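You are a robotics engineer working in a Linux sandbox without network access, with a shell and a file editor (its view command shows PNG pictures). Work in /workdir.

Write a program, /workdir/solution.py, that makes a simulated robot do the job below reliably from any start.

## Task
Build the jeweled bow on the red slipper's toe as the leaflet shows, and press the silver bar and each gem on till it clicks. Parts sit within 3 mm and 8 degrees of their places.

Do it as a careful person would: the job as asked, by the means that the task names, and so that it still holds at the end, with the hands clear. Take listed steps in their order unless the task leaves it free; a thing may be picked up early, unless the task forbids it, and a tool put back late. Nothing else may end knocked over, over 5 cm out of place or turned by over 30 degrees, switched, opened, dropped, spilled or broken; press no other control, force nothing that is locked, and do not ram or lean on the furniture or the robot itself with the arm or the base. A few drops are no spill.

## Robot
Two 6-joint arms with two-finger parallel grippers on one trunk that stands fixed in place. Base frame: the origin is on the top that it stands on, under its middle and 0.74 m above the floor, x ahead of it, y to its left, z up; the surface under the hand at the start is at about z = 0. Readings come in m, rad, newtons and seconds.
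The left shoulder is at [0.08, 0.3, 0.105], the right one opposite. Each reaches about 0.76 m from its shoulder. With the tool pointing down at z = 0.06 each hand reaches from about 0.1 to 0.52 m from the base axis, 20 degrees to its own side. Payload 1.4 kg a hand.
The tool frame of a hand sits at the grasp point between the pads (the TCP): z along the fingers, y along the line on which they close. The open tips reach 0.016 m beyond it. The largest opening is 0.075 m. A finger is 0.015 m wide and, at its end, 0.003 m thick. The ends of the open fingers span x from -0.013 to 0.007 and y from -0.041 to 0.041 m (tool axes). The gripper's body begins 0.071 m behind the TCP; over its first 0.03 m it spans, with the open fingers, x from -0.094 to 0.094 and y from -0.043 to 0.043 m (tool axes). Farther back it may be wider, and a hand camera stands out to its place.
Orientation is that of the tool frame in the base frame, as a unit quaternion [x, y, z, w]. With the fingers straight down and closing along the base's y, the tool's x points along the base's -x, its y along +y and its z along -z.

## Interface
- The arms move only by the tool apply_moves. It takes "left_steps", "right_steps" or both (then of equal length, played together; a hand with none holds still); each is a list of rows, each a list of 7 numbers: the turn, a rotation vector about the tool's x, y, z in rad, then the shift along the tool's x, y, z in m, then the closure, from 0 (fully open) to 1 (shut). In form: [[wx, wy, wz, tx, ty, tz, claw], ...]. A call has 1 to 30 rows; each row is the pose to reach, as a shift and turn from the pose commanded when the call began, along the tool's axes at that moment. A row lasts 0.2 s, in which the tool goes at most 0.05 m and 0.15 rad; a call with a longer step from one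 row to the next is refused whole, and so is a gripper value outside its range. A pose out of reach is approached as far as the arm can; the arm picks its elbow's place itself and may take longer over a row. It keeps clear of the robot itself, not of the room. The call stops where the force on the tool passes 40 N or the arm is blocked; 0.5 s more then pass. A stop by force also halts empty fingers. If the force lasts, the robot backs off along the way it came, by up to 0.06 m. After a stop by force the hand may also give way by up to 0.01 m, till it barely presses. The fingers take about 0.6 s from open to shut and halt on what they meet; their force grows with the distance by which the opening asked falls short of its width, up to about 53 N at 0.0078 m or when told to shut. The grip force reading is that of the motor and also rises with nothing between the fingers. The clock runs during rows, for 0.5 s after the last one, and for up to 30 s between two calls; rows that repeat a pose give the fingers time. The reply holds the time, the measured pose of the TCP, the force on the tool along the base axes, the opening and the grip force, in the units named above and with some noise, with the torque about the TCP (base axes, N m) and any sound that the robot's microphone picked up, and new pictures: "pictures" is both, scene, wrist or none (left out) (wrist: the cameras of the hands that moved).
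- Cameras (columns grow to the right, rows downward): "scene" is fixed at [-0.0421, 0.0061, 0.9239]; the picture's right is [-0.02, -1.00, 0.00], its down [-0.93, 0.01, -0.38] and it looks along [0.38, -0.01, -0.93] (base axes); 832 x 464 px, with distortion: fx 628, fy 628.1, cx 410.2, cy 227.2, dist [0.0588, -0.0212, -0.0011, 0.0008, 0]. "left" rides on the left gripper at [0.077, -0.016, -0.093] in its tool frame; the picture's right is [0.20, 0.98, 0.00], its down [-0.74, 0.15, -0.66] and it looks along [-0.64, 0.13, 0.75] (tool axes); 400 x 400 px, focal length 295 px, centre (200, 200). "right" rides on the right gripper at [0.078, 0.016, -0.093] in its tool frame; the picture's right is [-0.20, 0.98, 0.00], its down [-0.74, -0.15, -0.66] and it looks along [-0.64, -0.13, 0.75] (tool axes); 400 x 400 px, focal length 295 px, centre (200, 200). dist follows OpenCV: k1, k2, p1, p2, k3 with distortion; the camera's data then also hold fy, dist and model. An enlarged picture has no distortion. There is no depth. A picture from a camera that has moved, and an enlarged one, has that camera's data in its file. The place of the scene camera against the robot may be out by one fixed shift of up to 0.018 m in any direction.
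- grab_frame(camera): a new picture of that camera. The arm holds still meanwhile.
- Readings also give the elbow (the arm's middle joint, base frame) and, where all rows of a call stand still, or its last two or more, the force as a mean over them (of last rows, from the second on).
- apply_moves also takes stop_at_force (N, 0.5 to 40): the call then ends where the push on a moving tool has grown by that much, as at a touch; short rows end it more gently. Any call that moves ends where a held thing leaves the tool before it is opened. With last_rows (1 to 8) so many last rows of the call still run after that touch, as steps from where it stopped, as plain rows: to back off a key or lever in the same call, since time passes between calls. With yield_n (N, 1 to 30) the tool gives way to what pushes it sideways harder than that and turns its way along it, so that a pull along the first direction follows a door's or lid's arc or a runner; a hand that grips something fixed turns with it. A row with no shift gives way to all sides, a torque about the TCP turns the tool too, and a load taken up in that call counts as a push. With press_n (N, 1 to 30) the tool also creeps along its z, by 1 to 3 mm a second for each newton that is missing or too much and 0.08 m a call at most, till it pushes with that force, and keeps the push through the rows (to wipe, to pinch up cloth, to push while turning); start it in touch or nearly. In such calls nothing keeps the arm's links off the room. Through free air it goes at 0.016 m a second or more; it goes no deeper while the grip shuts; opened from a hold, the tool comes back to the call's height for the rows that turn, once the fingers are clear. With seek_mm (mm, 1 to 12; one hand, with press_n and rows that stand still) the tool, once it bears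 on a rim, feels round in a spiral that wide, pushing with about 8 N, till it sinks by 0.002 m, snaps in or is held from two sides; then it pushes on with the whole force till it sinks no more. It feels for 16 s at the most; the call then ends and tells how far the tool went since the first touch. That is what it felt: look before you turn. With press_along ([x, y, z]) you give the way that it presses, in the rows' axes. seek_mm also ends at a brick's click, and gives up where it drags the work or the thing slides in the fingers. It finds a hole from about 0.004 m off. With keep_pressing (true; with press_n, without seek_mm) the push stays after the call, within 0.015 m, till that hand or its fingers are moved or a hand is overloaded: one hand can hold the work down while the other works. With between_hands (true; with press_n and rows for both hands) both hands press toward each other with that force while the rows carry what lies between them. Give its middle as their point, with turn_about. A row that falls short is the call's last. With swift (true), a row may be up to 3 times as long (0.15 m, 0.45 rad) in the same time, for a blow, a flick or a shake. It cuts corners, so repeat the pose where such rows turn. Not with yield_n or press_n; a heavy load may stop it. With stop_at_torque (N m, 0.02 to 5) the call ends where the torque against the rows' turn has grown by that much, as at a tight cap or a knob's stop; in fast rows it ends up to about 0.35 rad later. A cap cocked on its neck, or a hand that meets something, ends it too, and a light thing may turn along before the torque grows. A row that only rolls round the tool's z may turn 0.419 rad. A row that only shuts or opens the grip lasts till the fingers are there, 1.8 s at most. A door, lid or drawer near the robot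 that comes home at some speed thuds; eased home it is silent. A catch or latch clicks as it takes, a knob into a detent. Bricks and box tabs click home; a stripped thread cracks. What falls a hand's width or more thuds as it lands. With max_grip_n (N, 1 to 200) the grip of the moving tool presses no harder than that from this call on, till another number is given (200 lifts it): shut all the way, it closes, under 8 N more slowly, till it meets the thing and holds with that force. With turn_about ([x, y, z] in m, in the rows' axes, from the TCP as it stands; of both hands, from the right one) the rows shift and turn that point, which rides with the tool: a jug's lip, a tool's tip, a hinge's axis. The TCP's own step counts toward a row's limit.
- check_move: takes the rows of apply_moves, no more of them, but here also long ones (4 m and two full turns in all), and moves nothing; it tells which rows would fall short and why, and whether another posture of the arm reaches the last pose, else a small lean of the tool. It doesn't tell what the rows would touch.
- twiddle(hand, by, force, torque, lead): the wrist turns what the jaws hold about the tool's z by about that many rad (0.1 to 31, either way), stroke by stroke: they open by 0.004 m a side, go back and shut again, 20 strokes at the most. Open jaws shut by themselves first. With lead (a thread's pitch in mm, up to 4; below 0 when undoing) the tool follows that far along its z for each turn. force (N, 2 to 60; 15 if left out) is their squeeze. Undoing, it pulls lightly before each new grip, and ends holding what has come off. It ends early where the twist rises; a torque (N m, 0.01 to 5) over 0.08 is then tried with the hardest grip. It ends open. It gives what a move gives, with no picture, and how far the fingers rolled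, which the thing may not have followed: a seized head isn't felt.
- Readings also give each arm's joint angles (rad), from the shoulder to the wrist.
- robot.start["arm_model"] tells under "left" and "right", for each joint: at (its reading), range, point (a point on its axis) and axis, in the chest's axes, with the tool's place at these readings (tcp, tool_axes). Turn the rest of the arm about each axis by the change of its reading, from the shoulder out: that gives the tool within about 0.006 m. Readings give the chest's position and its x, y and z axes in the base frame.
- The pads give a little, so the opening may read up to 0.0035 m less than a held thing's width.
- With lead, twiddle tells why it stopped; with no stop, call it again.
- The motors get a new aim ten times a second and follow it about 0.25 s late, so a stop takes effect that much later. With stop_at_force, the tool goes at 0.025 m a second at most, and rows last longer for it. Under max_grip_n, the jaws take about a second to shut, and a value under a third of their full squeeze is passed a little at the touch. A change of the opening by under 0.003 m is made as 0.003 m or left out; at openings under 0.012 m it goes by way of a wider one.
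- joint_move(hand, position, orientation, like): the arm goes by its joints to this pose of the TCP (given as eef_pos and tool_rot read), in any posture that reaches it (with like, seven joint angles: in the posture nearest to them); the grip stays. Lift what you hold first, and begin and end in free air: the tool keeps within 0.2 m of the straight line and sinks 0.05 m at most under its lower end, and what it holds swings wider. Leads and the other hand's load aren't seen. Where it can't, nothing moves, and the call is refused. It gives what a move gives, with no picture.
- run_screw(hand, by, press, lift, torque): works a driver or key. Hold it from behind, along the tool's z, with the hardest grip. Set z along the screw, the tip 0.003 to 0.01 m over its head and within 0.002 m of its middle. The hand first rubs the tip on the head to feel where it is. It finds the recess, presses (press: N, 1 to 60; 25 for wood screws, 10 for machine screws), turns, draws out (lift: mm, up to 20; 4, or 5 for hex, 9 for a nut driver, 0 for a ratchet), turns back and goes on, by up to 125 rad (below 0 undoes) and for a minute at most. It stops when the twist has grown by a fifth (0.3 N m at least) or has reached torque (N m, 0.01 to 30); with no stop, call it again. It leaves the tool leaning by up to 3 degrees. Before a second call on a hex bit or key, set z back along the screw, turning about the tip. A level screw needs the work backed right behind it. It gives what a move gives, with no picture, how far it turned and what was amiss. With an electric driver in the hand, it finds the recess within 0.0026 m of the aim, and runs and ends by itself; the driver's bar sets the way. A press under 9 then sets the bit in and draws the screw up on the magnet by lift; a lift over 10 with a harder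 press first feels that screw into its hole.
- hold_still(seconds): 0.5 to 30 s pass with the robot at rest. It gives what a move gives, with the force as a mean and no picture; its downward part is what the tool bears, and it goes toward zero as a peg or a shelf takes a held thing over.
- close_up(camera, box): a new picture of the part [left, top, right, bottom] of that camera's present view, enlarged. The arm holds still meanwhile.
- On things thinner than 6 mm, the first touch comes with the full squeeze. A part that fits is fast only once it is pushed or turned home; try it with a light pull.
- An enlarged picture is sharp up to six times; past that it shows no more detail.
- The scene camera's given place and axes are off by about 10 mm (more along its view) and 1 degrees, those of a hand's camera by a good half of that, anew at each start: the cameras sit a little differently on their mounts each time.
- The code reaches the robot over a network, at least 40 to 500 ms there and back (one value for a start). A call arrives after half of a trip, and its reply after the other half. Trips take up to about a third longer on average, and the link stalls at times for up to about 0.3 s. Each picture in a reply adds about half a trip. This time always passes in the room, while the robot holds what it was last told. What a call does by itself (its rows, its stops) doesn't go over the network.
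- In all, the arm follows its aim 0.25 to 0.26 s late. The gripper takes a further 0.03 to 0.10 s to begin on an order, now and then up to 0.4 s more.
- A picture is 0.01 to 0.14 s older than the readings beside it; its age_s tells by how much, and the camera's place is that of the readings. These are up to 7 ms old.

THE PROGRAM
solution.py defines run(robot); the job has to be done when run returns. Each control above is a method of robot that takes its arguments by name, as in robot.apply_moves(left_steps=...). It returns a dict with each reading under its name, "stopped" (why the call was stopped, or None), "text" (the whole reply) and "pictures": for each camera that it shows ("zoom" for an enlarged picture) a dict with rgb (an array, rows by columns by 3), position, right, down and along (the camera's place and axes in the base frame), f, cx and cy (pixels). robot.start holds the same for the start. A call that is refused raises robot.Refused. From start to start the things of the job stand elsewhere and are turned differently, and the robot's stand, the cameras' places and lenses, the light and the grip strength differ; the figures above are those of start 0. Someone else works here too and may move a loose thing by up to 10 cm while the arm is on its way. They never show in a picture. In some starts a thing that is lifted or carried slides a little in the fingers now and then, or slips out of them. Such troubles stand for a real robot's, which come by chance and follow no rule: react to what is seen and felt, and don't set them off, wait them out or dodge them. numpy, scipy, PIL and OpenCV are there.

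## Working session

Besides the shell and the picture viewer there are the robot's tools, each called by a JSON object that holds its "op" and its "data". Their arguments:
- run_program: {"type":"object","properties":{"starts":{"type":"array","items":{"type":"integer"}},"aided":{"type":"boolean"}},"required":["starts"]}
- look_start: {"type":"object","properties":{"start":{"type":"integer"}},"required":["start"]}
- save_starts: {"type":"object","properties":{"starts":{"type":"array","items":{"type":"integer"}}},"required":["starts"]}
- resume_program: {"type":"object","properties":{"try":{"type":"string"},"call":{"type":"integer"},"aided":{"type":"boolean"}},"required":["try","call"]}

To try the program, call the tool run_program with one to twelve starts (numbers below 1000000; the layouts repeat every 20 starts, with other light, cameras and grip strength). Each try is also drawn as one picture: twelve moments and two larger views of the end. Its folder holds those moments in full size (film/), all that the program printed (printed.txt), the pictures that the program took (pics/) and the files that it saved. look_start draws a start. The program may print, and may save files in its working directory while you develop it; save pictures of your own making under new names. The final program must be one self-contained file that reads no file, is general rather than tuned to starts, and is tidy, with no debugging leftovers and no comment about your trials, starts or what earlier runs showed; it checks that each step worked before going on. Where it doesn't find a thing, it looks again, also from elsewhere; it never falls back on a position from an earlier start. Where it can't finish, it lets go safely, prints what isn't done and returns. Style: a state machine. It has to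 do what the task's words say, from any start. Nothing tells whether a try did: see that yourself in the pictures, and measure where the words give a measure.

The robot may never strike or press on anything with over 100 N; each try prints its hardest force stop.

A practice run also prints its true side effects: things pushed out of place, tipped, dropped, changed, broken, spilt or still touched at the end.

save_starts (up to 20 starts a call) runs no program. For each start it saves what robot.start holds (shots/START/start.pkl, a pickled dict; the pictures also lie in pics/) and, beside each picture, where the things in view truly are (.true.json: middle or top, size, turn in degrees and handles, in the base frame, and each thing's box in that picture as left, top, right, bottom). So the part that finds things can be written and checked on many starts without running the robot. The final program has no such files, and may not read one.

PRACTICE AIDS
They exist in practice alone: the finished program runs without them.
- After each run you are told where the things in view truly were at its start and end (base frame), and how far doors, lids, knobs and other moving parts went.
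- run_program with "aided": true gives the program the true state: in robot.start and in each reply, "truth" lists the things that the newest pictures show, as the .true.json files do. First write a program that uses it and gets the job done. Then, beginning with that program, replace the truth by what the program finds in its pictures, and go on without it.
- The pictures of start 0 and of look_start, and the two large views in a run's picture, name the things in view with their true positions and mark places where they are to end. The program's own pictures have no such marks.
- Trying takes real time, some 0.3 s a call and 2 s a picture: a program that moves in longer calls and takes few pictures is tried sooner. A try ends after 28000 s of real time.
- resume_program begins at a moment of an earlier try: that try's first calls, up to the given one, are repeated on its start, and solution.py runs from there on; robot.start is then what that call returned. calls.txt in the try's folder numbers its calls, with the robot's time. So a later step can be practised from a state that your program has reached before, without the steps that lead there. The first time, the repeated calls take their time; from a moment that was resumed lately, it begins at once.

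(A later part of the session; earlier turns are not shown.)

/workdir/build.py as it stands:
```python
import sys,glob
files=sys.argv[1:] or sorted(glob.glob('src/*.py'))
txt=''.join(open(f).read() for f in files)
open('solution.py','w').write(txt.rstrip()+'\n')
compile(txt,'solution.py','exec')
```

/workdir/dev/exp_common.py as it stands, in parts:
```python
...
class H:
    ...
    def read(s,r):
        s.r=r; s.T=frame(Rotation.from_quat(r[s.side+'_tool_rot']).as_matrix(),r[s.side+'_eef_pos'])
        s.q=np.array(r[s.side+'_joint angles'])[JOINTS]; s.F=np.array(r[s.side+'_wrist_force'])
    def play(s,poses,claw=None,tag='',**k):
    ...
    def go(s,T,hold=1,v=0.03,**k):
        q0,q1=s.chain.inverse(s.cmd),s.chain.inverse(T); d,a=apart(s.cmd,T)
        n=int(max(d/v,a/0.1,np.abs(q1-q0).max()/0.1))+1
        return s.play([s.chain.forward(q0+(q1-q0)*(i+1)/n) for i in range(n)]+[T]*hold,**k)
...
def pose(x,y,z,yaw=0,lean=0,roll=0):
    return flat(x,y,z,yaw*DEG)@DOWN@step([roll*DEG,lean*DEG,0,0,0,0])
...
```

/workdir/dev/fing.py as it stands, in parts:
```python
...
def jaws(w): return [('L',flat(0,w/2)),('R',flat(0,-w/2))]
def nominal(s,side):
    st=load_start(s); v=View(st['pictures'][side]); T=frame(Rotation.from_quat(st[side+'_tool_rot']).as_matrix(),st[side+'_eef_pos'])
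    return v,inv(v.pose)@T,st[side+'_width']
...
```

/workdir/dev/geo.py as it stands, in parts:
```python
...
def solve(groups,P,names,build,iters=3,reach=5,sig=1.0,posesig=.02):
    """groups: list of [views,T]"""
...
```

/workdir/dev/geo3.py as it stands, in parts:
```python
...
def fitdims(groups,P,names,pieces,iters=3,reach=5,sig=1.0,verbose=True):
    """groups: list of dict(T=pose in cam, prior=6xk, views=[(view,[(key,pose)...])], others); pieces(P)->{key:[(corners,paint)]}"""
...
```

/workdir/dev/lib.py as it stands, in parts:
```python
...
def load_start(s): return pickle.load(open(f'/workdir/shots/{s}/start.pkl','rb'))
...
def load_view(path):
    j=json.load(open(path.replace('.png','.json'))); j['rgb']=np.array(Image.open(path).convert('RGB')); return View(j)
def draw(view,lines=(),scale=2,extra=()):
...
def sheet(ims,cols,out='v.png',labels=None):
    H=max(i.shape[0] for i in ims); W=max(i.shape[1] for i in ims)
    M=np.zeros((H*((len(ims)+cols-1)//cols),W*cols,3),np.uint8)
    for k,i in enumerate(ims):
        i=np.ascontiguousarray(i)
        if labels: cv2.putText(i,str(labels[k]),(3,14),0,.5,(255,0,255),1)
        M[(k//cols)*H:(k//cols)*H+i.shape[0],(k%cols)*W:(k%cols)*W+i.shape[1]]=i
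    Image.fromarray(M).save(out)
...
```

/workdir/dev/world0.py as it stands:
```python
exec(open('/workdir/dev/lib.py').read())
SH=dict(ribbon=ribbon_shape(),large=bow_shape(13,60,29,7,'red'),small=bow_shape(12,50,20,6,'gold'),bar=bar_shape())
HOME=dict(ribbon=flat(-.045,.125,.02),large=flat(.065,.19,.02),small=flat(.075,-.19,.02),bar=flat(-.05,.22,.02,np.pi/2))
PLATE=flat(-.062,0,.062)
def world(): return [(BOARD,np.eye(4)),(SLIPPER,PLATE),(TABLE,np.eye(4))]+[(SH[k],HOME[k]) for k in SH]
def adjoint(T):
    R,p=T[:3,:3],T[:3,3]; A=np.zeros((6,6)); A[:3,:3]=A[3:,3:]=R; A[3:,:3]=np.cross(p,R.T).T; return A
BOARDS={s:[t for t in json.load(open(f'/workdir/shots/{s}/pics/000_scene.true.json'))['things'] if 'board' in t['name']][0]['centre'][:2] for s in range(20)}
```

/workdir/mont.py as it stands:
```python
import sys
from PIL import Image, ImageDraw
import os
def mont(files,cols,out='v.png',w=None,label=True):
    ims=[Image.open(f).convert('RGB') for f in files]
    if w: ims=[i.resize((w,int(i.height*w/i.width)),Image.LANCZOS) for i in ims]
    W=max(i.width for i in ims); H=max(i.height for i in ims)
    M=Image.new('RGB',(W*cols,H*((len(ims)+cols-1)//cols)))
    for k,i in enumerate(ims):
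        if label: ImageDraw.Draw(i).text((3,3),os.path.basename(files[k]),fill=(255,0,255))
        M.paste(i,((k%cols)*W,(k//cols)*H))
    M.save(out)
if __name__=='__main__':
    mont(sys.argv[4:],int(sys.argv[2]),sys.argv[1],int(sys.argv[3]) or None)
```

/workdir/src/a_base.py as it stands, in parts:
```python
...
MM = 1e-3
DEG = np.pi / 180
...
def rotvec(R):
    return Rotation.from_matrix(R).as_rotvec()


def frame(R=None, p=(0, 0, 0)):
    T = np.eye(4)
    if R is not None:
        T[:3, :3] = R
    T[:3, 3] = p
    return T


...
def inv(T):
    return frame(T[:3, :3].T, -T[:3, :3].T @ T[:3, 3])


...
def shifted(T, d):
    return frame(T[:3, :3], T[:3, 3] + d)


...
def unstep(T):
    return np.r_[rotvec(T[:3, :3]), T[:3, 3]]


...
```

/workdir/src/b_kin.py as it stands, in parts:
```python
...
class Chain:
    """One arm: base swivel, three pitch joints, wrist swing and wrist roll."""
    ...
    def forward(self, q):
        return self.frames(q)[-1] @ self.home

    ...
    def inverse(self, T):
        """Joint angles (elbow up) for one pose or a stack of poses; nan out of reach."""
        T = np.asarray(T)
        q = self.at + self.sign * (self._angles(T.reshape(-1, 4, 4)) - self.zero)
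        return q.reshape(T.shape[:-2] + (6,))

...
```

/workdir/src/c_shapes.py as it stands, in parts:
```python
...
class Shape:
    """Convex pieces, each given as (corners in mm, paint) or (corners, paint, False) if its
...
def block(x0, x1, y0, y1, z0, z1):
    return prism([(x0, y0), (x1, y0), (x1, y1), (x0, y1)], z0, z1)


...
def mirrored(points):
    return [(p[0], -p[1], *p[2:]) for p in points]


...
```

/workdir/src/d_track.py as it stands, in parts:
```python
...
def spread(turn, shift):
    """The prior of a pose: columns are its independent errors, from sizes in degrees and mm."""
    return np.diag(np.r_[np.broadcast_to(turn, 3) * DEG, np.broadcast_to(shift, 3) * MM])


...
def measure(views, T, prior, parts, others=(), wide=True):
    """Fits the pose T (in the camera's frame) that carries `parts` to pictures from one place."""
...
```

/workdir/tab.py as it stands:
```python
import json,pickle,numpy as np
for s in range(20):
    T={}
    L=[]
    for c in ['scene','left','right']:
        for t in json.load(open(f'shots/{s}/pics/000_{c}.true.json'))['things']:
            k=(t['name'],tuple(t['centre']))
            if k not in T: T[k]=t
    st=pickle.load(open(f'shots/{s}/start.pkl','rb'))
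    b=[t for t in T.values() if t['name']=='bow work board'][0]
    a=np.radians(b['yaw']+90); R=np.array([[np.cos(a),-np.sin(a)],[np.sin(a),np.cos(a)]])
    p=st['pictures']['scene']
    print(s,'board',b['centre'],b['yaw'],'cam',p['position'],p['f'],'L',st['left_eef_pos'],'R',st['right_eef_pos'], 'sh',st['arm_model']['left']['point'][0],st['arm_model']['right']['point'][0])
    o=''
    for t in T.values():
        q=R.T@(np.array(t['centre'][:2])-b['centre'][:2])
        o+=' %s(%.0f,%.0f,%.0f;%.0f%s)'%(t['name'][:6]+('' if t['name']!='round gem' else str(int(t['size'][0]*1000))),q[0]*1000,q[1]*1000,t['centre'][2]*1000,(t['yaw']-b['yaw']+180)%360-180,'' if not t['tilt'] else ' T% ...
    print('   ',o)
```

View /workdir/v.png

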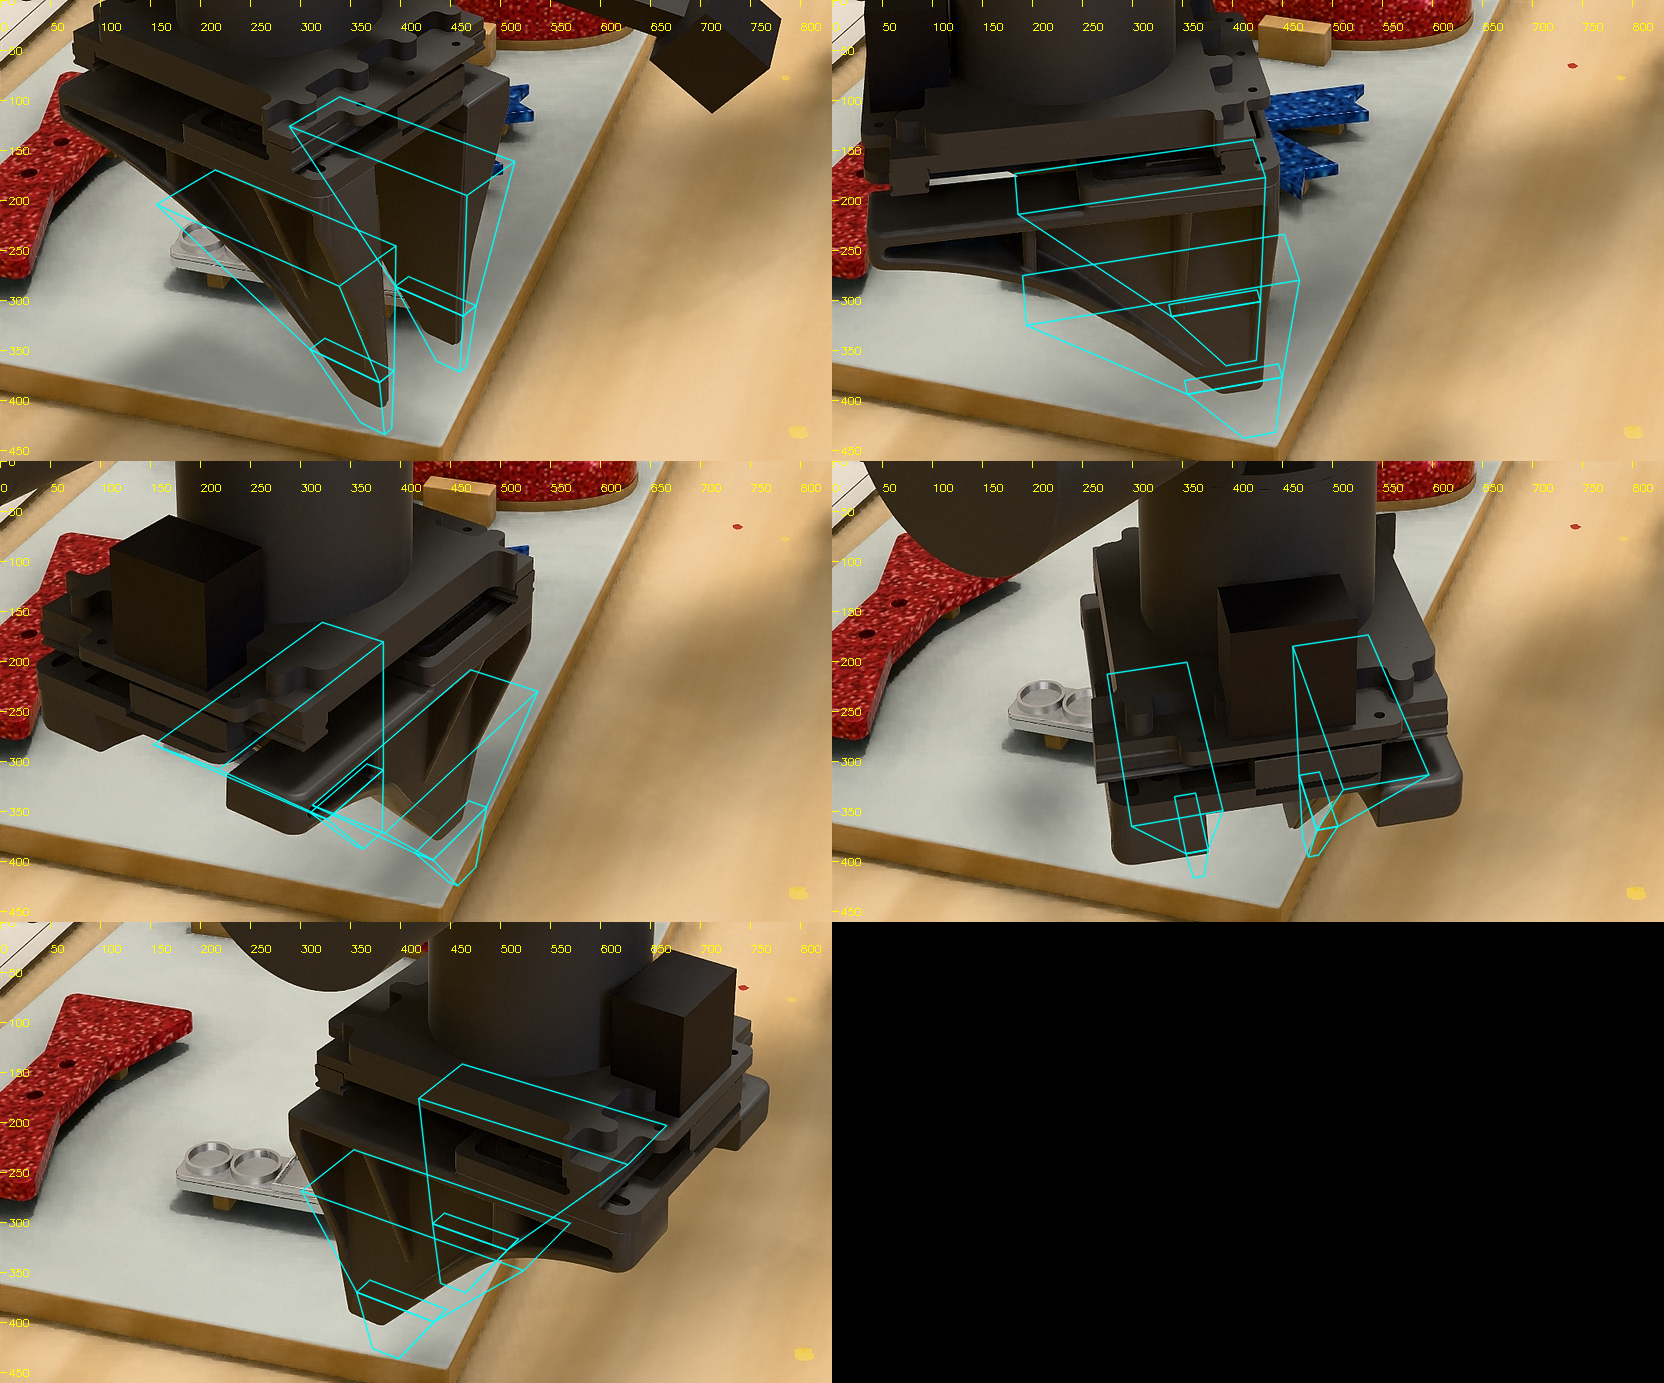

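```bash
cd /workdir; cat > dev/fing3.py <<'EOF'
exec(open('/workdir/dev/fing.py').read().split("if __name__")[0])
exec(open('/workdir/dev/exp_common.py').read())
P=dict(z0=16,a0=-4,b0=4,t0=2.5, z1=6,a1=-13,b1=6,t1=4, z2=-8,a2=-24,b2=7,t2=6,i2=0.3, z3=-45,a3=-55,b3=10,t3=21,i3=2,u3=21)
def pieces(P):
    p=type('p',(),P)
    sec=lambda z,a,b,i,t:block(a,b,i,t,z,z)[::2]
    s=[sec(p.z0,p.a0,p.b0,0,p.t0),sec(p.z1,p.a1,p.b1,0,p.t1),sec(p.z2,p.a2,p.b2,p.i2,p.t2),sec(p.z3,p.a3,p.b3,p.i3,p.t3)]
    f=[(a+b,'finger') for a,b in zip(s,s[1:])]
    return dict(L=f,R=[(mirrored(c),q) for c,q in f])
BODY=Shape([(block(-96,12,-70,70,-100,-44),'finger',False)])
D='runs/007_start12/pics/'
NOM={}
for side,sg in (('left',-1),('right',1)):
    R=Rotation.from_matrix([inv(nominal(s,side)[1])[:3,:3] for s in range(20) if s not in(5,15)]).mean().as_matrix()
    NOM[side]=inv(frame(R,[.0774,sg*.0161,-.0935])); print(side,R.T)
S={k:Shape(v) for k,v in pieces(P).items()}; G=[]
def add(T,prior,views,w=True,name=''):
    v,parts=views[0]; f=measure([v],T,prior,[(S[k],Q) for k,Q in parts])
    z=np.linalg.solve(prior,unstep(inv(T)@f.T))
    G.append(dict(T0=T,z=z,T=f.T,prior=prior,views=views,name=name))
L=lambda n:load_view(glob.glob(D+'%03d_*.png'%n)[0])
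pr=spread(.6,4)
add(NOM['left'],pr,[(L(n),jaws(w*MM)) for n,w in ((3,75),(5,75),(6,75),(7,53.1),(8,30),(9,15),(11,15),(12,0),(13,0))],name='l12')
add(NOM['right'],pr,[(L(n),jaws(w*MM)) for n,w in ((37,75),(38,75),(39,75),(40,53.1),(42,30),(43,15),(44,15),(45,0),(47,0))],name='r12')
for s in range(20):
    for side in('left','right'): add(NOM[side],pr,[(nominal(s,side)[0],jaws(.075))],name=side[0]+str(s))
for n,yaw,d in ((18,-20,(-10,-28)),(21,30,(-14,-45)),(32,165,(-20,-38))):
    v=L(n); T=inv(v.pose)@pose(.2,.6,.07,yaw); T=shifted(T,np.r_[d,0]*T[2,3]/v.f)
    add(T,spread(2,5),[(v,jaws(.03))],name='s%d'%n)
names=[k for k in P if k not in('z0','z3','u3')]
for r in (8,6,4,3): P=fitdims(G,P,names,pieces,iters=2,reach=r,sig=2,verbose=r==3)
Z=np.array([g['prior']@g['z'] for g in G[:42]])*1e3; print('mean',Z.mean(0),'sd',Z.std(0))
pickle.dump(P,open('dev/fing.pkl','wb'))
ims=[draw(l.view,[l],1) for l in G[0]['lines']+G[1]['lines'][:3]]+[draw(g['lines'][0].view,g['lines'],1)[60:460,150:550] for g in G[-3:]]+[draw(G[5]['lines'][0].view,G[5]['lines'],1)]
sheet(ims,4)
EOF
time python3 dev/fing3.py
```

```text
left [[ 0.2   0.98 -0.  ]
 [-0.74  0.15 -0.66]
 [-0.64  0.13  0.75]]
right [[-0.2   0.98 -0.  ]
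 [-0.74 -0.15 -0.66]
 [-0.64 -0.13  0.75]]
a0=-4.95(0.49), b0=5.63(0.47), t0=2.72(0.13), z1=4.35(0.53), a1=-15.71(0.63), b1=7.14(0.47), t1=3.71(0.10), z2=-12.02(0.26), a2=-29.41(0.53), b2=7.17(0.47), t2=6.51(0.08), i2=0.67(0.04), a3=-58.15(0.51), b3=7.91(0.47), t3=19.43(0.11), i3=2.45(0.07)
a0=-5.33(0.48), b0=5.49(0.46), t0=2.80(0.06), z1=3.35(0.53), a1=-16.67(0.61), b1=5.89(0.47), t1=4.78(0.11), z2=-11.85(0.24), a2=-29.77(0.52), b2=6.29(0.48), t2=7.17(0.10), i2=0.79(0.04), a3=-59.21(0.50), b3=7.68(0.47), t3=19.55(0.10), i3=2.70(0.07)
a0=-5.49(0.48), b0=5.38(0.46), t0=2.80(0.05), z1=2.56(0.42), a1=-17.46(0.56), b1=5.52(0.47), t1=5.14(0.10), z2=-11.13(0.19), a2=-29.33(0.51), b2=5.58(0.47), t2=7.57(0.07), i2=0.76(0.04), a3=-59.65(0.50), b3=7.33(0.47), t3=19.86(0.10), i3=2.79(0.06)
it 0 n 11371 med 0.16
it 1 n 11372 med 0.16
a0=-5.56(0.48), b0=5.35(0.46), t0=2.80(0.05), z1=2.31(0.46), a1=-17.70(0.58), b1=5.45(0.47), t1=5.21(0.10), z2=-11.15(0.20), a2=-29.39(0.51), b2=5.53(0.47), t2=7.59(0.07), i2=0.76(0.04), a3=-59.74(0.50), b3=7.18(0.47), t3=20.00(0.10), i3=2.80(0.06)
mean [-1.35  1.66 -1.09 -0.03  0.16 -1.45] sd [5.9  3.25 3.66 4.62 3.02 5.3 ]
real	0m10.240s
user	0m11.540s
sys	0m0.828s
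```

View /workdir/v.png

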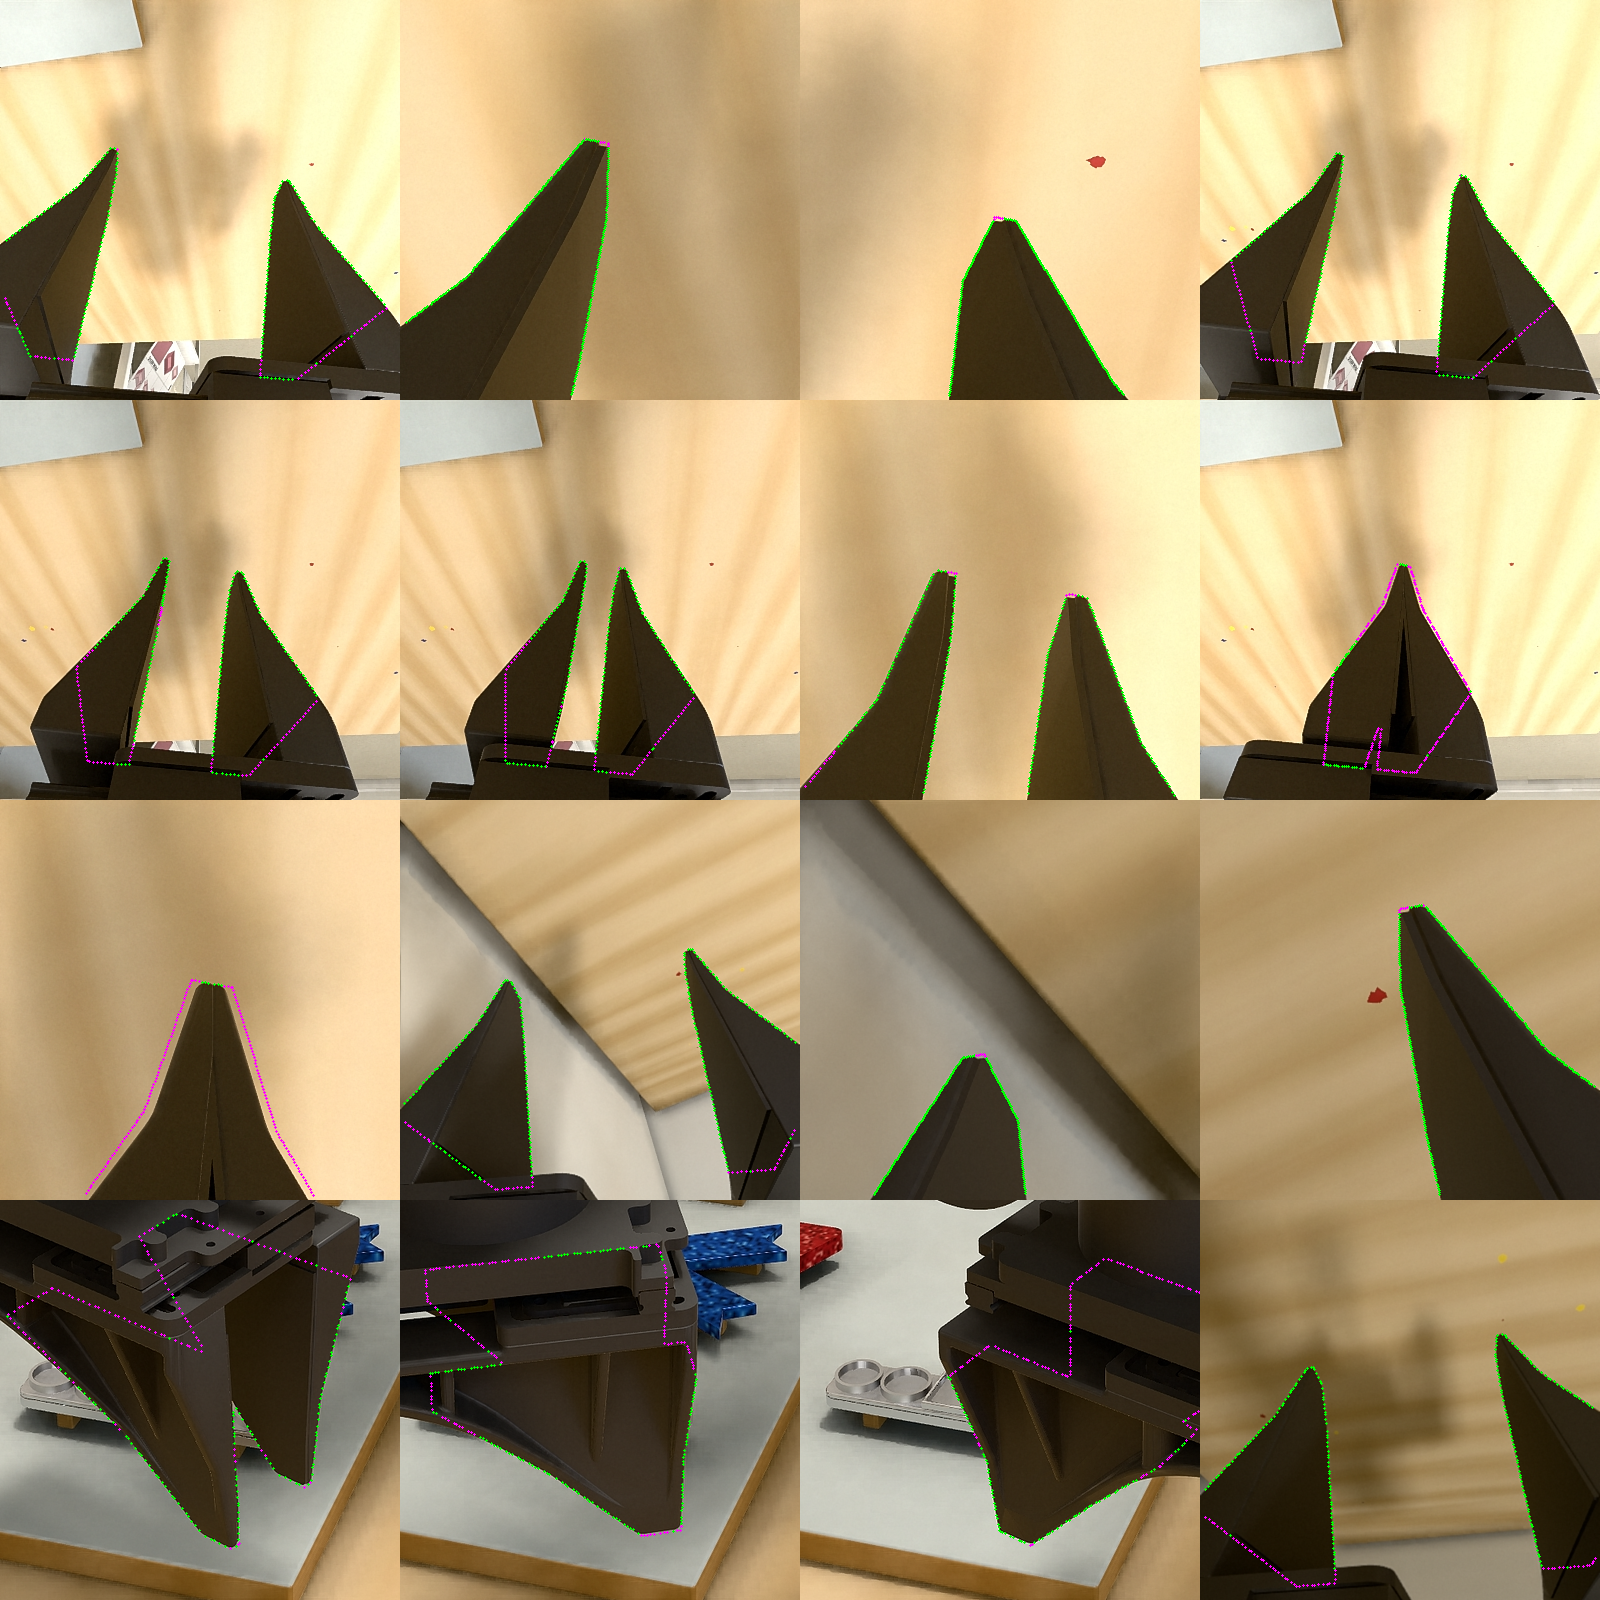

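```bash
cd /workdir
cat > dev/exp3.py <<'EOF'
def run(robot):
    h=H(robot,'right'); rng=np.random.default_rng(0)
    def err(T): return np.r_[(h.T[:3,3]-T[:3,3])*1e3, rotvec(h.T[:3,:3]@T[:3,:3].T)/DEG]
    for it in range(9):
        T=pose(.33+rng.uniform(-.02,.02),-.3+rng.uniform(-.02,.02),.1+rng.uniform(-.01,.01),90*(it%2))
        h.go(T); e0=err(T); q=h.chain.inverse(T)
        A=np.array([.010,.012,.012,.02,.02,.02])
        if it%3==0: pat=[(-1)**k*(1-k/28) for k in range(28)]
        elif it%3==1: pat=[(-1)**(k//2)*(1-(k//2)/14) for k in range(28)]
        else: pat=[(-1)**(k//2)*(1-(k//2)/8) for k in range(16)]
        h.play([h.chain.forward(q+A*a) for a in pat]+[T,T])
        print('dith',it%3,e0,err(T),(h.chain.inverse(h.T)-q)*1e3)
    for x in (.22,.3,.36):
        T=pose(x,-.25,.1,90); q=h.chain.inverse(T); h.go(T)
        up=h.chain.inverse(shifted(T,[0,0,.01]))-q; print('up',up*1e3)
        back=np.where(np.abs(up)>.02,up,np.where(up<-.001,-.02,.02)); back[[0,4,5]]=.02,.03,.04
        c=np.zeros(6)
        for it in range(5):
            h.play([h.chain.forward(q+c+back*a) for a in (1,1,.66,.33,0,0)])
            e=h.chain.inverse(h.T)-q; print('ilc',x,err(T),e*1e3); c-=e
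        C=h.cmd
        for k in range(1,7):
            h.play([shifted(C,[0,0,-.001*k])]*2); print('  down',k,err(T))
EOF
python3 build.py src/a_base.py src/b_kin.py dev/exp_common.py dev/exp3.py
```

```text
(no output)
```

{"op": "run_program", "data": {"starts": [9]}}

```text
start 9: the program ran to its end; ended at 138 s after 54 calls; force stops 0; side effects: none; picture: runs/008_start9/film.png
truly, at the start (base frame, m): ribbon tail piece middle [0.295, 0.385, 0.023], turned -90.0 degrees; large bow middle [0.425, 0.45, 0.024], turned -90.0 degrees; small bow middle [0.435, 0.07, 0.023], turned -90.0 degrees; setting bar middle [0.31, 0.48, 0.024], turned 0.0 degrees; square gem middle [0.341, 0.157, 0.021], turned -26.0 degrees; round gem middle [0.292, -0.012, 0.018], turned 65.0 degrees; round gem middle [0.285, 0.173, 0.018], turned 119.0 degrees; round gem middle [0.369, 0.347, 0.018], turned 110.0 degrees; flat glitter slipper middle [0.36, 0.26, 0.048], turned -90.0 degrees; bow work board middle [0.36, 0.26, 0.014], turned -90.0 degrees; bow leaflet middle [0.619, 0.347, 0.133], turned -90.0 degrees
truly, at the end (base frame, m): ribbon tail piece middle [0.295, 0.385, 0.023], turned -90.0 degrees; large bow middle [0.425, 0.45, 0.024], turned -90.0 degrees; small bow middle [0.435, 0.07, 0.023], turned -90.0 degrees; setting bar middle [0.31, 0.48, 0.024], turned 0.0 degrees; square gem middle [0.341, 0.157, 0.021], turned -26.0 degrees; round gem middle [0.292, -0.012, 0.018], turned 65.0 degrees; round gem middle [0.285, 0.173, 0.018], turned 119.0 degrees; round gem middle [0.369, 0.347, 0.018], turned 110.0 degrees; flat glitter slipper middle [0.36, 0.26, 0.048], turned -90.0 degrees; bow work board middle [0.36, 0.26, 0.014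], turned -90.0 degrees; bow leaflet middle [0.619, 0.347, 0.133], turned -90.0 degrees
1 [ 3.43  0.78 -0.34  0.08 -0.41 -0.81] [ 1.03 -0.22  0.46 -0.   -0.16 -0.08] [-1.31  1.19 -2.96 -1.01  0.55  0.1 ]
dith 2 [-0.52  1.65 -0.64  0.11  0.    0.57] [-0.62  0.05 -1.34  0.23  0.23  0.11] [-1.64  1.72  4.   -1.66 -3.93 -3.65]
up [  0.    -1.49 -38.7   40.18   0.     0.  ]
ilc 0.22 [ 0.2   1.    3.5   0.08 -0.24 -0.16] [  4.6   -1.79 -12.95  10.38   0.95   7.43]
ilc 0.22 [-0.6  -1.   -0.8  -0.32 -0.32  0.  ] [ 3.95 -5.91  8.05 -4.13  7.75  3.94]
ilc 0.22 [ 0.7   0.8  -0.4   0.08  0.08  0.16] [ 0.41  4.26 -1.47 -2.29 -1.94 -2.42]
ilc 0.22 [-0.3  -0.1  -0.3   0.08  0.24 -0.08] [-2.83  1.9  -0.3   1.35 -3.36 -1.42]
ilc 0.22 [-0.6  -0.3   1.1  -0.16 -0.32  0.  ] [ 5.03 -6.32  0.28  2.62  5.32  5.02]
  down 1 [-0.5  -0.4   0.1  -0.16 -0.32  0.16]
  down 2 [-0.3  -0.1  -1.   -0.16 -0.32  0.16]
  down 3 [-0.1  -0.2  -2.   -0.16 -0.32  0.  ]
  down 4 [ 0.1  -0.1  -2.9  -0.16 -0.32  0.  ]
  down 5 [-0.3  -0.5  -4.7   0.    0.   -0.16]
  down 6 [-0.4  -0.6  -4.7   0.    0.   -0.16]
up [  0.    -3.56 -36.45  40.01   0.     0.  ]
ilc 0.3 [ 0.2   0.4   4.   -0.   -0.65 -0.08] [ 3.76 -9.76 -6.69  5.93  4.17  5.15]
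ilc 0.3 [-0.1   0.7   0.2  -0.   -0.16 -0.16] [ 3.16 -1.43  0.56 -1.76  1.04  5.99]
ilc 0.3 [-0.7  -0.8  -1.   -0.16  0.16  0.16] [-0.69 -0.19  4.67 -0.82  1.61 -3.52]
ilc 0.3 [ 0.9   0.5  -0.1  -0.   -0.16 -0.16] [ 1.02  1.96 -1.46 -3.13  1.04  3.85]
ilc 0.3 [-0.1  -0.2   0.4   0.    0.16  0.32] [-0.89  0.73 -2.28  4.2  -1.02 -6.55]
  down 1 [-0.6  -0.4  -1.2   0.    0.32  0.32]
  down 2 [-0.3  -0.2  -1.4   0.    0.16  0.32]
  down 3 [-0.8  -0.4  -2.9   0.    0.32  0.32]
  down 4 [-0.4  -0.2  -3.1   0.    0.32  0.32]
  down 5 [ 0.1  -0.1  -4.    0.    0.16  0.32]
  down 6 [-0.1  -0.3  -5.7   0.    0.32  0.32]
up [  0.    -3.06 -36.19  39.25   0.     0.  ]
ilc 0.36 [-0.3   1.    4.1  -0.   -0.49  0.08] [ 4.74 -8.95 -5.83  6.7   2.56  3.31]
ilc 0.36 [ 0.4   0.6   0.5   0.    0.   -0.16] [ 1.32  2.38 -4.79  2.41  0.    4.15]
ilc 0.36 [ 0.2  -0.4   0.5   0.    0.    0.16] [-1.29 -0.37 -1.56  1.93  0.   -4.12]
ilc 0.36 [-0.7   0.1  -0.9  -0.24 -0.08 -0.16] [ 3.22 -1.6   6.21 -4.67  4.47  6.05]
ilc 0.36 [-0.7   0.1  -0.5   0.08  0.08  0.08] [ 0.09 -1.62  3.65 -1.1  -1.77 -1.32]
  down 1 [-0.7  -0.1  -2.1   0.08  0.08  0.08]
  down 2 [-0.4  -0.3  -2.2   0.16 -0.    0.08]
  down 3 [-0.3  -0.6  -3.2   0.16 -0.    0.  ]
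  down 4 [ 0.3  -0.5  -4.3   0.24 -0.08  0.  ]
  down 5 [ 0.2  -0.5  -4.4   0.24 -0.08  0.  ]
  down 6 [-0.2  -0.6  -5.9   0.16 -0.    0.  ]
```

```bash
cd /workdir; python3 - <<'EOF'
exec(open('dev/lib.py').read())
st=load_start(0); c=Chain(st,'left'); print(c.range, c.at, c.point, c.axis, c.links, sep='\n')
print(json.dumps(json.load(open('shots/15/pics/000_scene.true.json'))['things'][4:],indent=None)[:2500])
EOF
python3 tab.py | head -60
```

```text
[[-2.5831  3.0194]
 [-1.5359  2.0595]
 [ 0.0349  3.0543]
 [-1.5359  1.5359]
 [ 0.0349  3.1067]
 [-2.0595  2.0595]]
[0.0092 0.4426 1.3195 1.3947 1.564  0.0126]
[[0.0599 0.3    0.0643]
 [0.0799 0.2998 0.1052]
 [0.193  0.2987 0.3438]
 [0.4449 0.2964 0.3561]
 [0.4833 0.2961 0.2815]
 [0.4432 0.2962 0.2468]]
[[ 0.      0.     -1.    ]
 [ 0.0093  1.      0.    ]
 [ 0.0093  1.      0.    ]
 [ 0.0093  1.      0.    ]
 [ 0.9998 -0.0093 -0.0152]
 [ 0.0153  0.0067  0.9999]]
[0.2641 0.2522 0.074 ]
[{"name": "square gem", "centre": [0.458, 0.251, 0.006], "size": [0.016, 0.016, 0.012], "yaw": 177.0, "tilt": 180, "foot_top_z": [0.0, 0.013], "box": [425, 169, 437, 180]}, {"name": "round gem", "centre": [0.201, 0.178, 0.02], "size": [0.014, 0.014, 0.012], "yaw": -109.0, "tilt": 23, "foot_top_z": [0.011, 0.029], "box": [384, 299, 392, 307]}, {"name": "round gem", "centre": [0.211, 0.219, 0.02], "size": [0.014, 0.014, 0.012], "yaw": -82.0, "tilt": 23, "foot_top_z": [0.011, 0.029], "box": [367, 283, 376, 291]}, {"name": "round gem", "centre": [0.237, 0.107, 0.021], "size": [0.013, 0.013, 0.012], "yaw": -109.0, "tilt": 0, "foot_top_z": [0.015, 0.028], "box": [430, 304, 437, 312]}, {"name": "round gem", "centre": [0.451, 0.481, 0.006], "size": [0.013, 0.013, 0.012], "yaw": 75.0, "tilt": 180, "foot_top_z": [0.0, 0.013], "box": [327, 116, 334,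 125]}, {"name": "flat glitter slipper", "centre": [0.31, 0.31, 0.048], "size": [0.082, 0.227, 0.072], "yaw": -90.0, "tilt": 0, "foot_top_z": [0.012, 0.084], "box": [318, 158, 400, 270]}, {"name": "bow work board", "centre": [0.31, 0.31, 0.014], "size": [0.56, 0.24, 0.028], "yaw": -90.0, "tilt": 0, "foot_top_z": [0.0, 0.028], "box": [217, 102, 526, 358]}]
0 board [0.36, 0.01, 0.014] -90.0 cam [-0.0421  0.0061  0.9239] 628.0 L [0.3973, 0.2951, 0.1163] R [0.3945, -0.2959, 0.1234] sh [0.06, 0.3, -0.0409] [0.06, -0.3, -0.0409]
     ribbon(-65,125,23;0) large (65,190,24;0) small (75,-190,23;0) settin(-50,220,24;90) square(1,-71,18;117) round 14(-135,-282,6;-60) round 14(-93,-169,21;-111) round 13(117,-262,18;15) round 13(111,65,18;-111) bow le(254,94,133;4) flat g(0,0,48;0) bow wo(0,0,14;0)
1 board [0.36, 0.16, 0.014] -90.0 cam [ 0.0228 -0.3876  0.8537] 628.0 L [0.3977, 0.2948, 0.1192] R [0.3972, -0.2959, 0.119] sh [0.06, 0.3, -0.0409] [0.06, -0.3, -0.0409]
     ribbon(-65,125,23;0) large (65,190,24;0) small (75,-190,23;0) settin(-50,220,24;90) square(104,-88,18;62) round 14(14,-270,18;126) round 14(-104,-234,21;-110) round 13(-128,-197,6;11 T90) round 13(16,-126,18;-180 T90) flat g(0,0,48;0) bow wo(0,0,14;0) bow le(251,-30,133;-2)
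2 board [0.36, 0.21, 0.014] -90.0 cam [0.1279 0.8842 0.416 ] 628.0 L [0.3971, 0.2955, 0.1129] R [0.3967, -0.2957, 0.1187] sh [0.06, 0.3, -0.0409] [0.06, -0.3, -0.0409]
     ribbon(-65,125,23;0) large (65,190,24;0) small (75,-190,23;0) settin(-50,220,24;90) square(49,76,18;21) round 14(-67,-252,21;15) round 14(-34,-276,18;-80) round 13(-127,-229,6;2 T90) flat g(0,0,48;0) bow wo(0,0,14;0) bow le(247,15,133;4)
3 board [0.26, 0.31, 0.014] -90.0 cam [-0.0846  0.2244  1.0782] 628.0 L [0.3939, 0.2949, 0.1131] R [0.3966, -0.2957, 0.1195] sh [0.06, 0.3, -0.0409] [0.06, -0.3, -0.0409]
     ribbon(-65,125,23;0) large (65,190,24;0) small (75,-190,23;0) settin(-50,220,24;90) square(-18,-121,21;-148) round 14(-48,-241,21;-115) round 14(-167,-183,6;148) round 13(40,-293,6;-65) round 13(109,71,18;-5) bow le(241,14,133;1) flat g(0,0,48;0) bow wo(0,0,14;0)
4 board [0.36, 0.31, 0.014] -90.0 cam [ 0.0391 -0.0943  1.0178] 611.5 L [0.1901, 0.6284, 0.1128] R [0.3967, -0.2956, 0.1193] sh [0.06, 0.3, -0.0409] [0.06, -0.3, -0.0409]
     ribbon(-65,125,23;0) large (65,190,24;0) small (75,-190,23;0) settin(-50,220,24;90) square(136,-164,6;-111 T180) round 14(-129,-180,6;135) round 14(3,-274,18;-42) round 13(61,-266,18;-108) round 13(44,80,18;5) flat g(0,0,48;0) bow wo(0,0,14;0)
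5 board [0.31, 0.21, 0.014] -90.0 cam [0.0608 0.873  0.6341] 628.0 L [0.3918, 0.2953, 0.1138] R [0.3965, -0.2958, 0.119] sh [0.06, 0.3, -0.0409] [0.06, -0.3, -0.0409]
     ribbon(-65,125,23;0) large (65,190,24;0) small (75,-190,23;0) settin(-50,220,24;90) square(63,100,18;108) round 14(17,-253,18;61) round 14(-90,-91,20;-35 T23) round 13(4,62,18;30) flat g(0,0,48;0) bow wo(0,0,14;0) bow le(249,126,133;-3)
6 board [0.31, 0.06, 0.014] -90.0 cam [0.0629 0.0443 0.9732] 610.5 L [0.3964, 0.2951, 0.1133] R [0.3982, -0.2956, 0.1192] sh [0.06, 0.3, -0.0409] [0.06, -0.3, -0.0409]
     ribbon(-65,125,23;0) large (65,190,24;0) small (75,-190,23;0) settin(-50,220,24;90) square(58,-112,18;-92) round 14(-118,-186,18;-26) round 14(33,-256,18;47) round 13(-128,-120,6;-172 T90) round 13(91,107,18;150) bow le(245,59,133;-1) flat g(0,0,48;0) bow wo(0,0,14;0)
7 board [0.36, 0.21, 0.014] -90.0 cam [-0.0565 -0.2973  0.8657] 628.0 L [0.3959, 0.2949, 0.1127] R [0.3962, -0.2953, 0.1188] sh [0.06, 0.3, -0.0409] [0.06, -0.3, -0.0409]
     ribbon(-65,125,23;0) large (65,190,24;0) small (75,-190,23;0) settin(-50,220,24;90) square(26,-83,18;4) round 14(-92,-191,21;-113) round 14(-40,-228,21;24) round 13(35,-325,6;45 T90) round 13(116,-213,18;-78) flat g(0,0,48;0) bow wo(0,0,14;0) bow le(260,20,133;2)
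8 board [0.26, 0.31, 0.014] -90.0 cam [-0.0319  0.2339  1.0747] 628.0 L [0.3971, 0.2946, 0.1125] R [0.3961, -0.2955, 0.1192] sh [0.06, 0.3, -0.0409] [0.06, -0.3, -0.0409]
     ribbon(-65,125,23;0) large (65,190,24;0) small (75,-190,23;0) settin(-50,220,24;90) square(147,-189,6;102 T180) round 14(12,-270,18;-133) round 14(-97,-225,21;-113) round 13(-80,-75,18;-47) round 13(29,-67,18;-135) bow le(257,-13,133;-1) flat g(0,0,48;0) bow wo(0,0,14;0)
9 board [0.36, 0.26, 0.014] -90.0 cam [-0.5723  1.1888  1.1126] 628.0 L [0.3975, 0.2948, 0.1129] R [0.3963, -0.2955, 0.1195] sh [0.06, 0.3, -0.0409] [0.06, -0.3, -0.0409]
     ribbon(-65,125,23;0) large (65,190,24;0) small (75,-190,23;0) settin(-50,220,24;90) square(-19,-103,21;64) round 14(-68,-272,18;155) round 14(-75,-87,18;-151) round 13(9,87,18;-160) flat g(0,0,48;0) bow wo(0,0,14;0) bow le(259,87,133;0)
10 board [0.36, 0.21, 0.014] -90.0 cam [0.0611 0.8459 0.4805] 628.0 L [0.3961, 0.2955, 0.1125] R [0.3978, -0.2953, 0.1187] sh [0.06, 0.3, -0.0409] [0.06, -0.3, -0.0409]
     ribbon(-65,125,23;0) large (65,190,24;0) small (75,-190,23;0) settin(-50,220,24;90) square(36,-108,18;-180) round 14(79,-279,18;94) round 14(-31,-331,6;-91) round 13(-127,-203,6;-10) round 13(-47,-107,21;-27) flat g(0,0,48;0) bow wo(0,0,14;0) bow le(261,41,133;-2)
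11 board [0.31, 0.31, 0.014] -90.0 cam [-0.0422  0.032   1.0752] 628.0 L [0.1888, 0.6273, 0.1049] R [0.3978, -0.2954, 0.1249] sh [0.06, 0.3, -0.0409] [0.06, -0.3, -0.0409]
     ribbon(-65,125,23;0) large (65,190,24;0) small (75,-190,23;0) settin(-50,220,24;90) square(16,-139,19;50 T7) round 14(-99,-176,21;-177) round 14(-103,-83,18;-79) round 13(-111,-212,20;-168 T18) round 13(57,-96,18;79) flat g(0,0,48;0) bow wo(0,0,14;0)
12 board [0.31, 0.31, 0.014] -90.0 cam [0.036  0.9968 0.3834] 591.7 L [0.3958, 0.295, 0.1123] R [0.3969, -0.2953, 0.1193] sh [0.06, 0.3, -0.0409] [0.06, -0.3, -0.0409]
     ribbon(-65,125,23;0) large (65,190,24;0) small (75,-190,23;0) settin(-50,220,24;90) square(52,-99,18;-3) round 14(-91,-176,21;145) round 14(-131,-235,6;22) round 13(-95,-266,18;95 T90) round 13(2,-127,21;-138) flat g(0,0,48;0) bow wo(0,0,14;0) bow le(249,-46,133;3)
13 board [0.36, 0.21, 0.014] -90.0 cam [-0.0928 -0.3701  0.8005] 628.0 L [0.395, 0.2951, 0.1133] R [0.3974, -0.2957, 0.1191] sh [0.06, 0.3, -0.0409] [0.06, -0.3, -0.0409]
     ribbon(-65,125,23;0) large (65,190,24;0) small (75,-190,23;0) settin(-50,220,24;90) square(-9,-179,21;131) round 14(29,-235,18;82) round 14(42,-339,6;96) round 13(-135,-271,6;147) round 13(151,-87,7;-143 T143) flat g(0,0,48;0) bow wo(0,0,14;0) bow le(255,-52,133;-1)
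14 board [0.36, 0.26, 0.014] -90.0 cam [-0.0019  0.9122  0.4107] 628.0 L [0.3986, 0.295, 0.1122] R [0.3975, -0.2958, 0.1194] sh [0.06, 0.3, -0.0409] [0.06, -0.3, -0.0409]
     ribbon(-65,125,23;0) large (65,190,24;0) small (75,-190,23;0) settin(-50,220,24;90) square(21,-159,18;79) round 14(-68,-81,18;61) round 14(-80,-243,21;177) round 13(90,-261,18;89) round 13(53,98,18;102) flat g(0,0,48;0) bow wo(0,0,14;0) bow le(241,34,133;-1)
15 board [0.31, 0.31, 0.014] -90.0 cam [ 0.006  -0.0282  1.0723] 628.0 L [0.1895, 0.629, 0.1092] R [0.3973, -0.2958, 0.1189] sh [0.06, 0.3, -0.0409] [0.06, -0.3, -0.0409]
     ribbon(-65,125,23;0) large (65,190,24;0) small (75,-190,23;0) settin(-50,220,24;90) square(148,-59,6;-93 T180) round 14(-109,-132,20;-19 T23) round 14(-99,-91,20;8 T23) round 13(-73,-203,21;-19) round 13(141,171,6;165 T180) flat g(0,0,48;0) bow wo(0,0,14;0)
16 board [0.26, 0.26, 0.014] -90.0 cam [-0.5352  0.7292  0.4714] 628.0 L [0.1887, 0.6288, 0.1098] R [0.3988, -0.2947, 0.1194] sh [0.06, 0.3, -0.0409] [0.06, -0.3, -0.0409]
     ribbon(-65,125,23;0) large (65,190,24;0) small (75,-190,23;0) settin(-50,220,24;90) square(-26,-132,21;-127) round 14(-112,-255,18;145) round 14(-95,-202,21;-105) round 13(62,-263,18;65) round 13(-11,89,18;-59) flat g(0,0,48;0) bow wo(0,0,14;0)
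17 board [0.36, 0.31, 0.014] -90.0 cam [-0.0621  0.0414  0.6271] 386.9 L [0.189, 0.6296, 0.1096] R [0.3974, -0.2955, 0.1192] sh [0.06, 0.3, -0.0409] [0.06, -0.3, -0.0409]
     ribbon(-65,125,23;0) large (65,190,24;0) small (75,-190,23;0) settin(-50,220,24;90) square(-29,-82,18;136) round 14(66,-335,6;133) round 14(-103,-138,21;-24) round 13(13,-302,6;-135 T92) round 13(5,74,18;-38) flat g(0,0,48;0) bow wo(0,0,14;0)
18 board [0.31, 0.16, 0.014] -90.0 cam [-0.1993  0.7472  0.3491] 628.0 L [0.3972, 0.2946, 0.1129] R [0.3972, -0.2958, 0.1191] sh [0.06, 0.3, -0.0409] [0.06, -0.3, -0.0409]
     ribbon(-65,125,23;0) large (65,190,24;0) small (75,-190,23;0) settin(-50,220,24;90) round 14(-117,-180,18;147) round 14(-75,-218,21;-143) round 13(-49,-263,18;167) round 13(117,-159,18;118) flat g(0,0,48;0) bow wo(0,0,14;0) bow le(261,-80,133;2)
19 board [0.36, 0.21, 0.014] -90.0 cam [0.0523 0.8377 0.5012] 628.0 L [0.3973, 0.2957, 0.1128] R [0.398, -0.2954, 0.1194] sh [0.06, 0.3, -0.0409] [0.06, -0.3, -0.0409]
     ribbon(-65,125,23;0) large (65,190,24;0) small (75,-190,23;0) settin(-50,220,24;90) square(38,-113,18;-54) round 14(68,-301,6;41) round 14(26,-249,18;-121) round 13(-14,-230,21;20) round 13(53,105,18;26) flat g(0,0,48;0) bow wo(0,0,14;0) bow le(246,50,133;3)
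```

```bash
cd /workdir; python3 mont.py a.png 4 500 $(for s in $(seq 0 19); do echo shots/$s/pics/000_scene.png; done)
```

```text
(no output)
```

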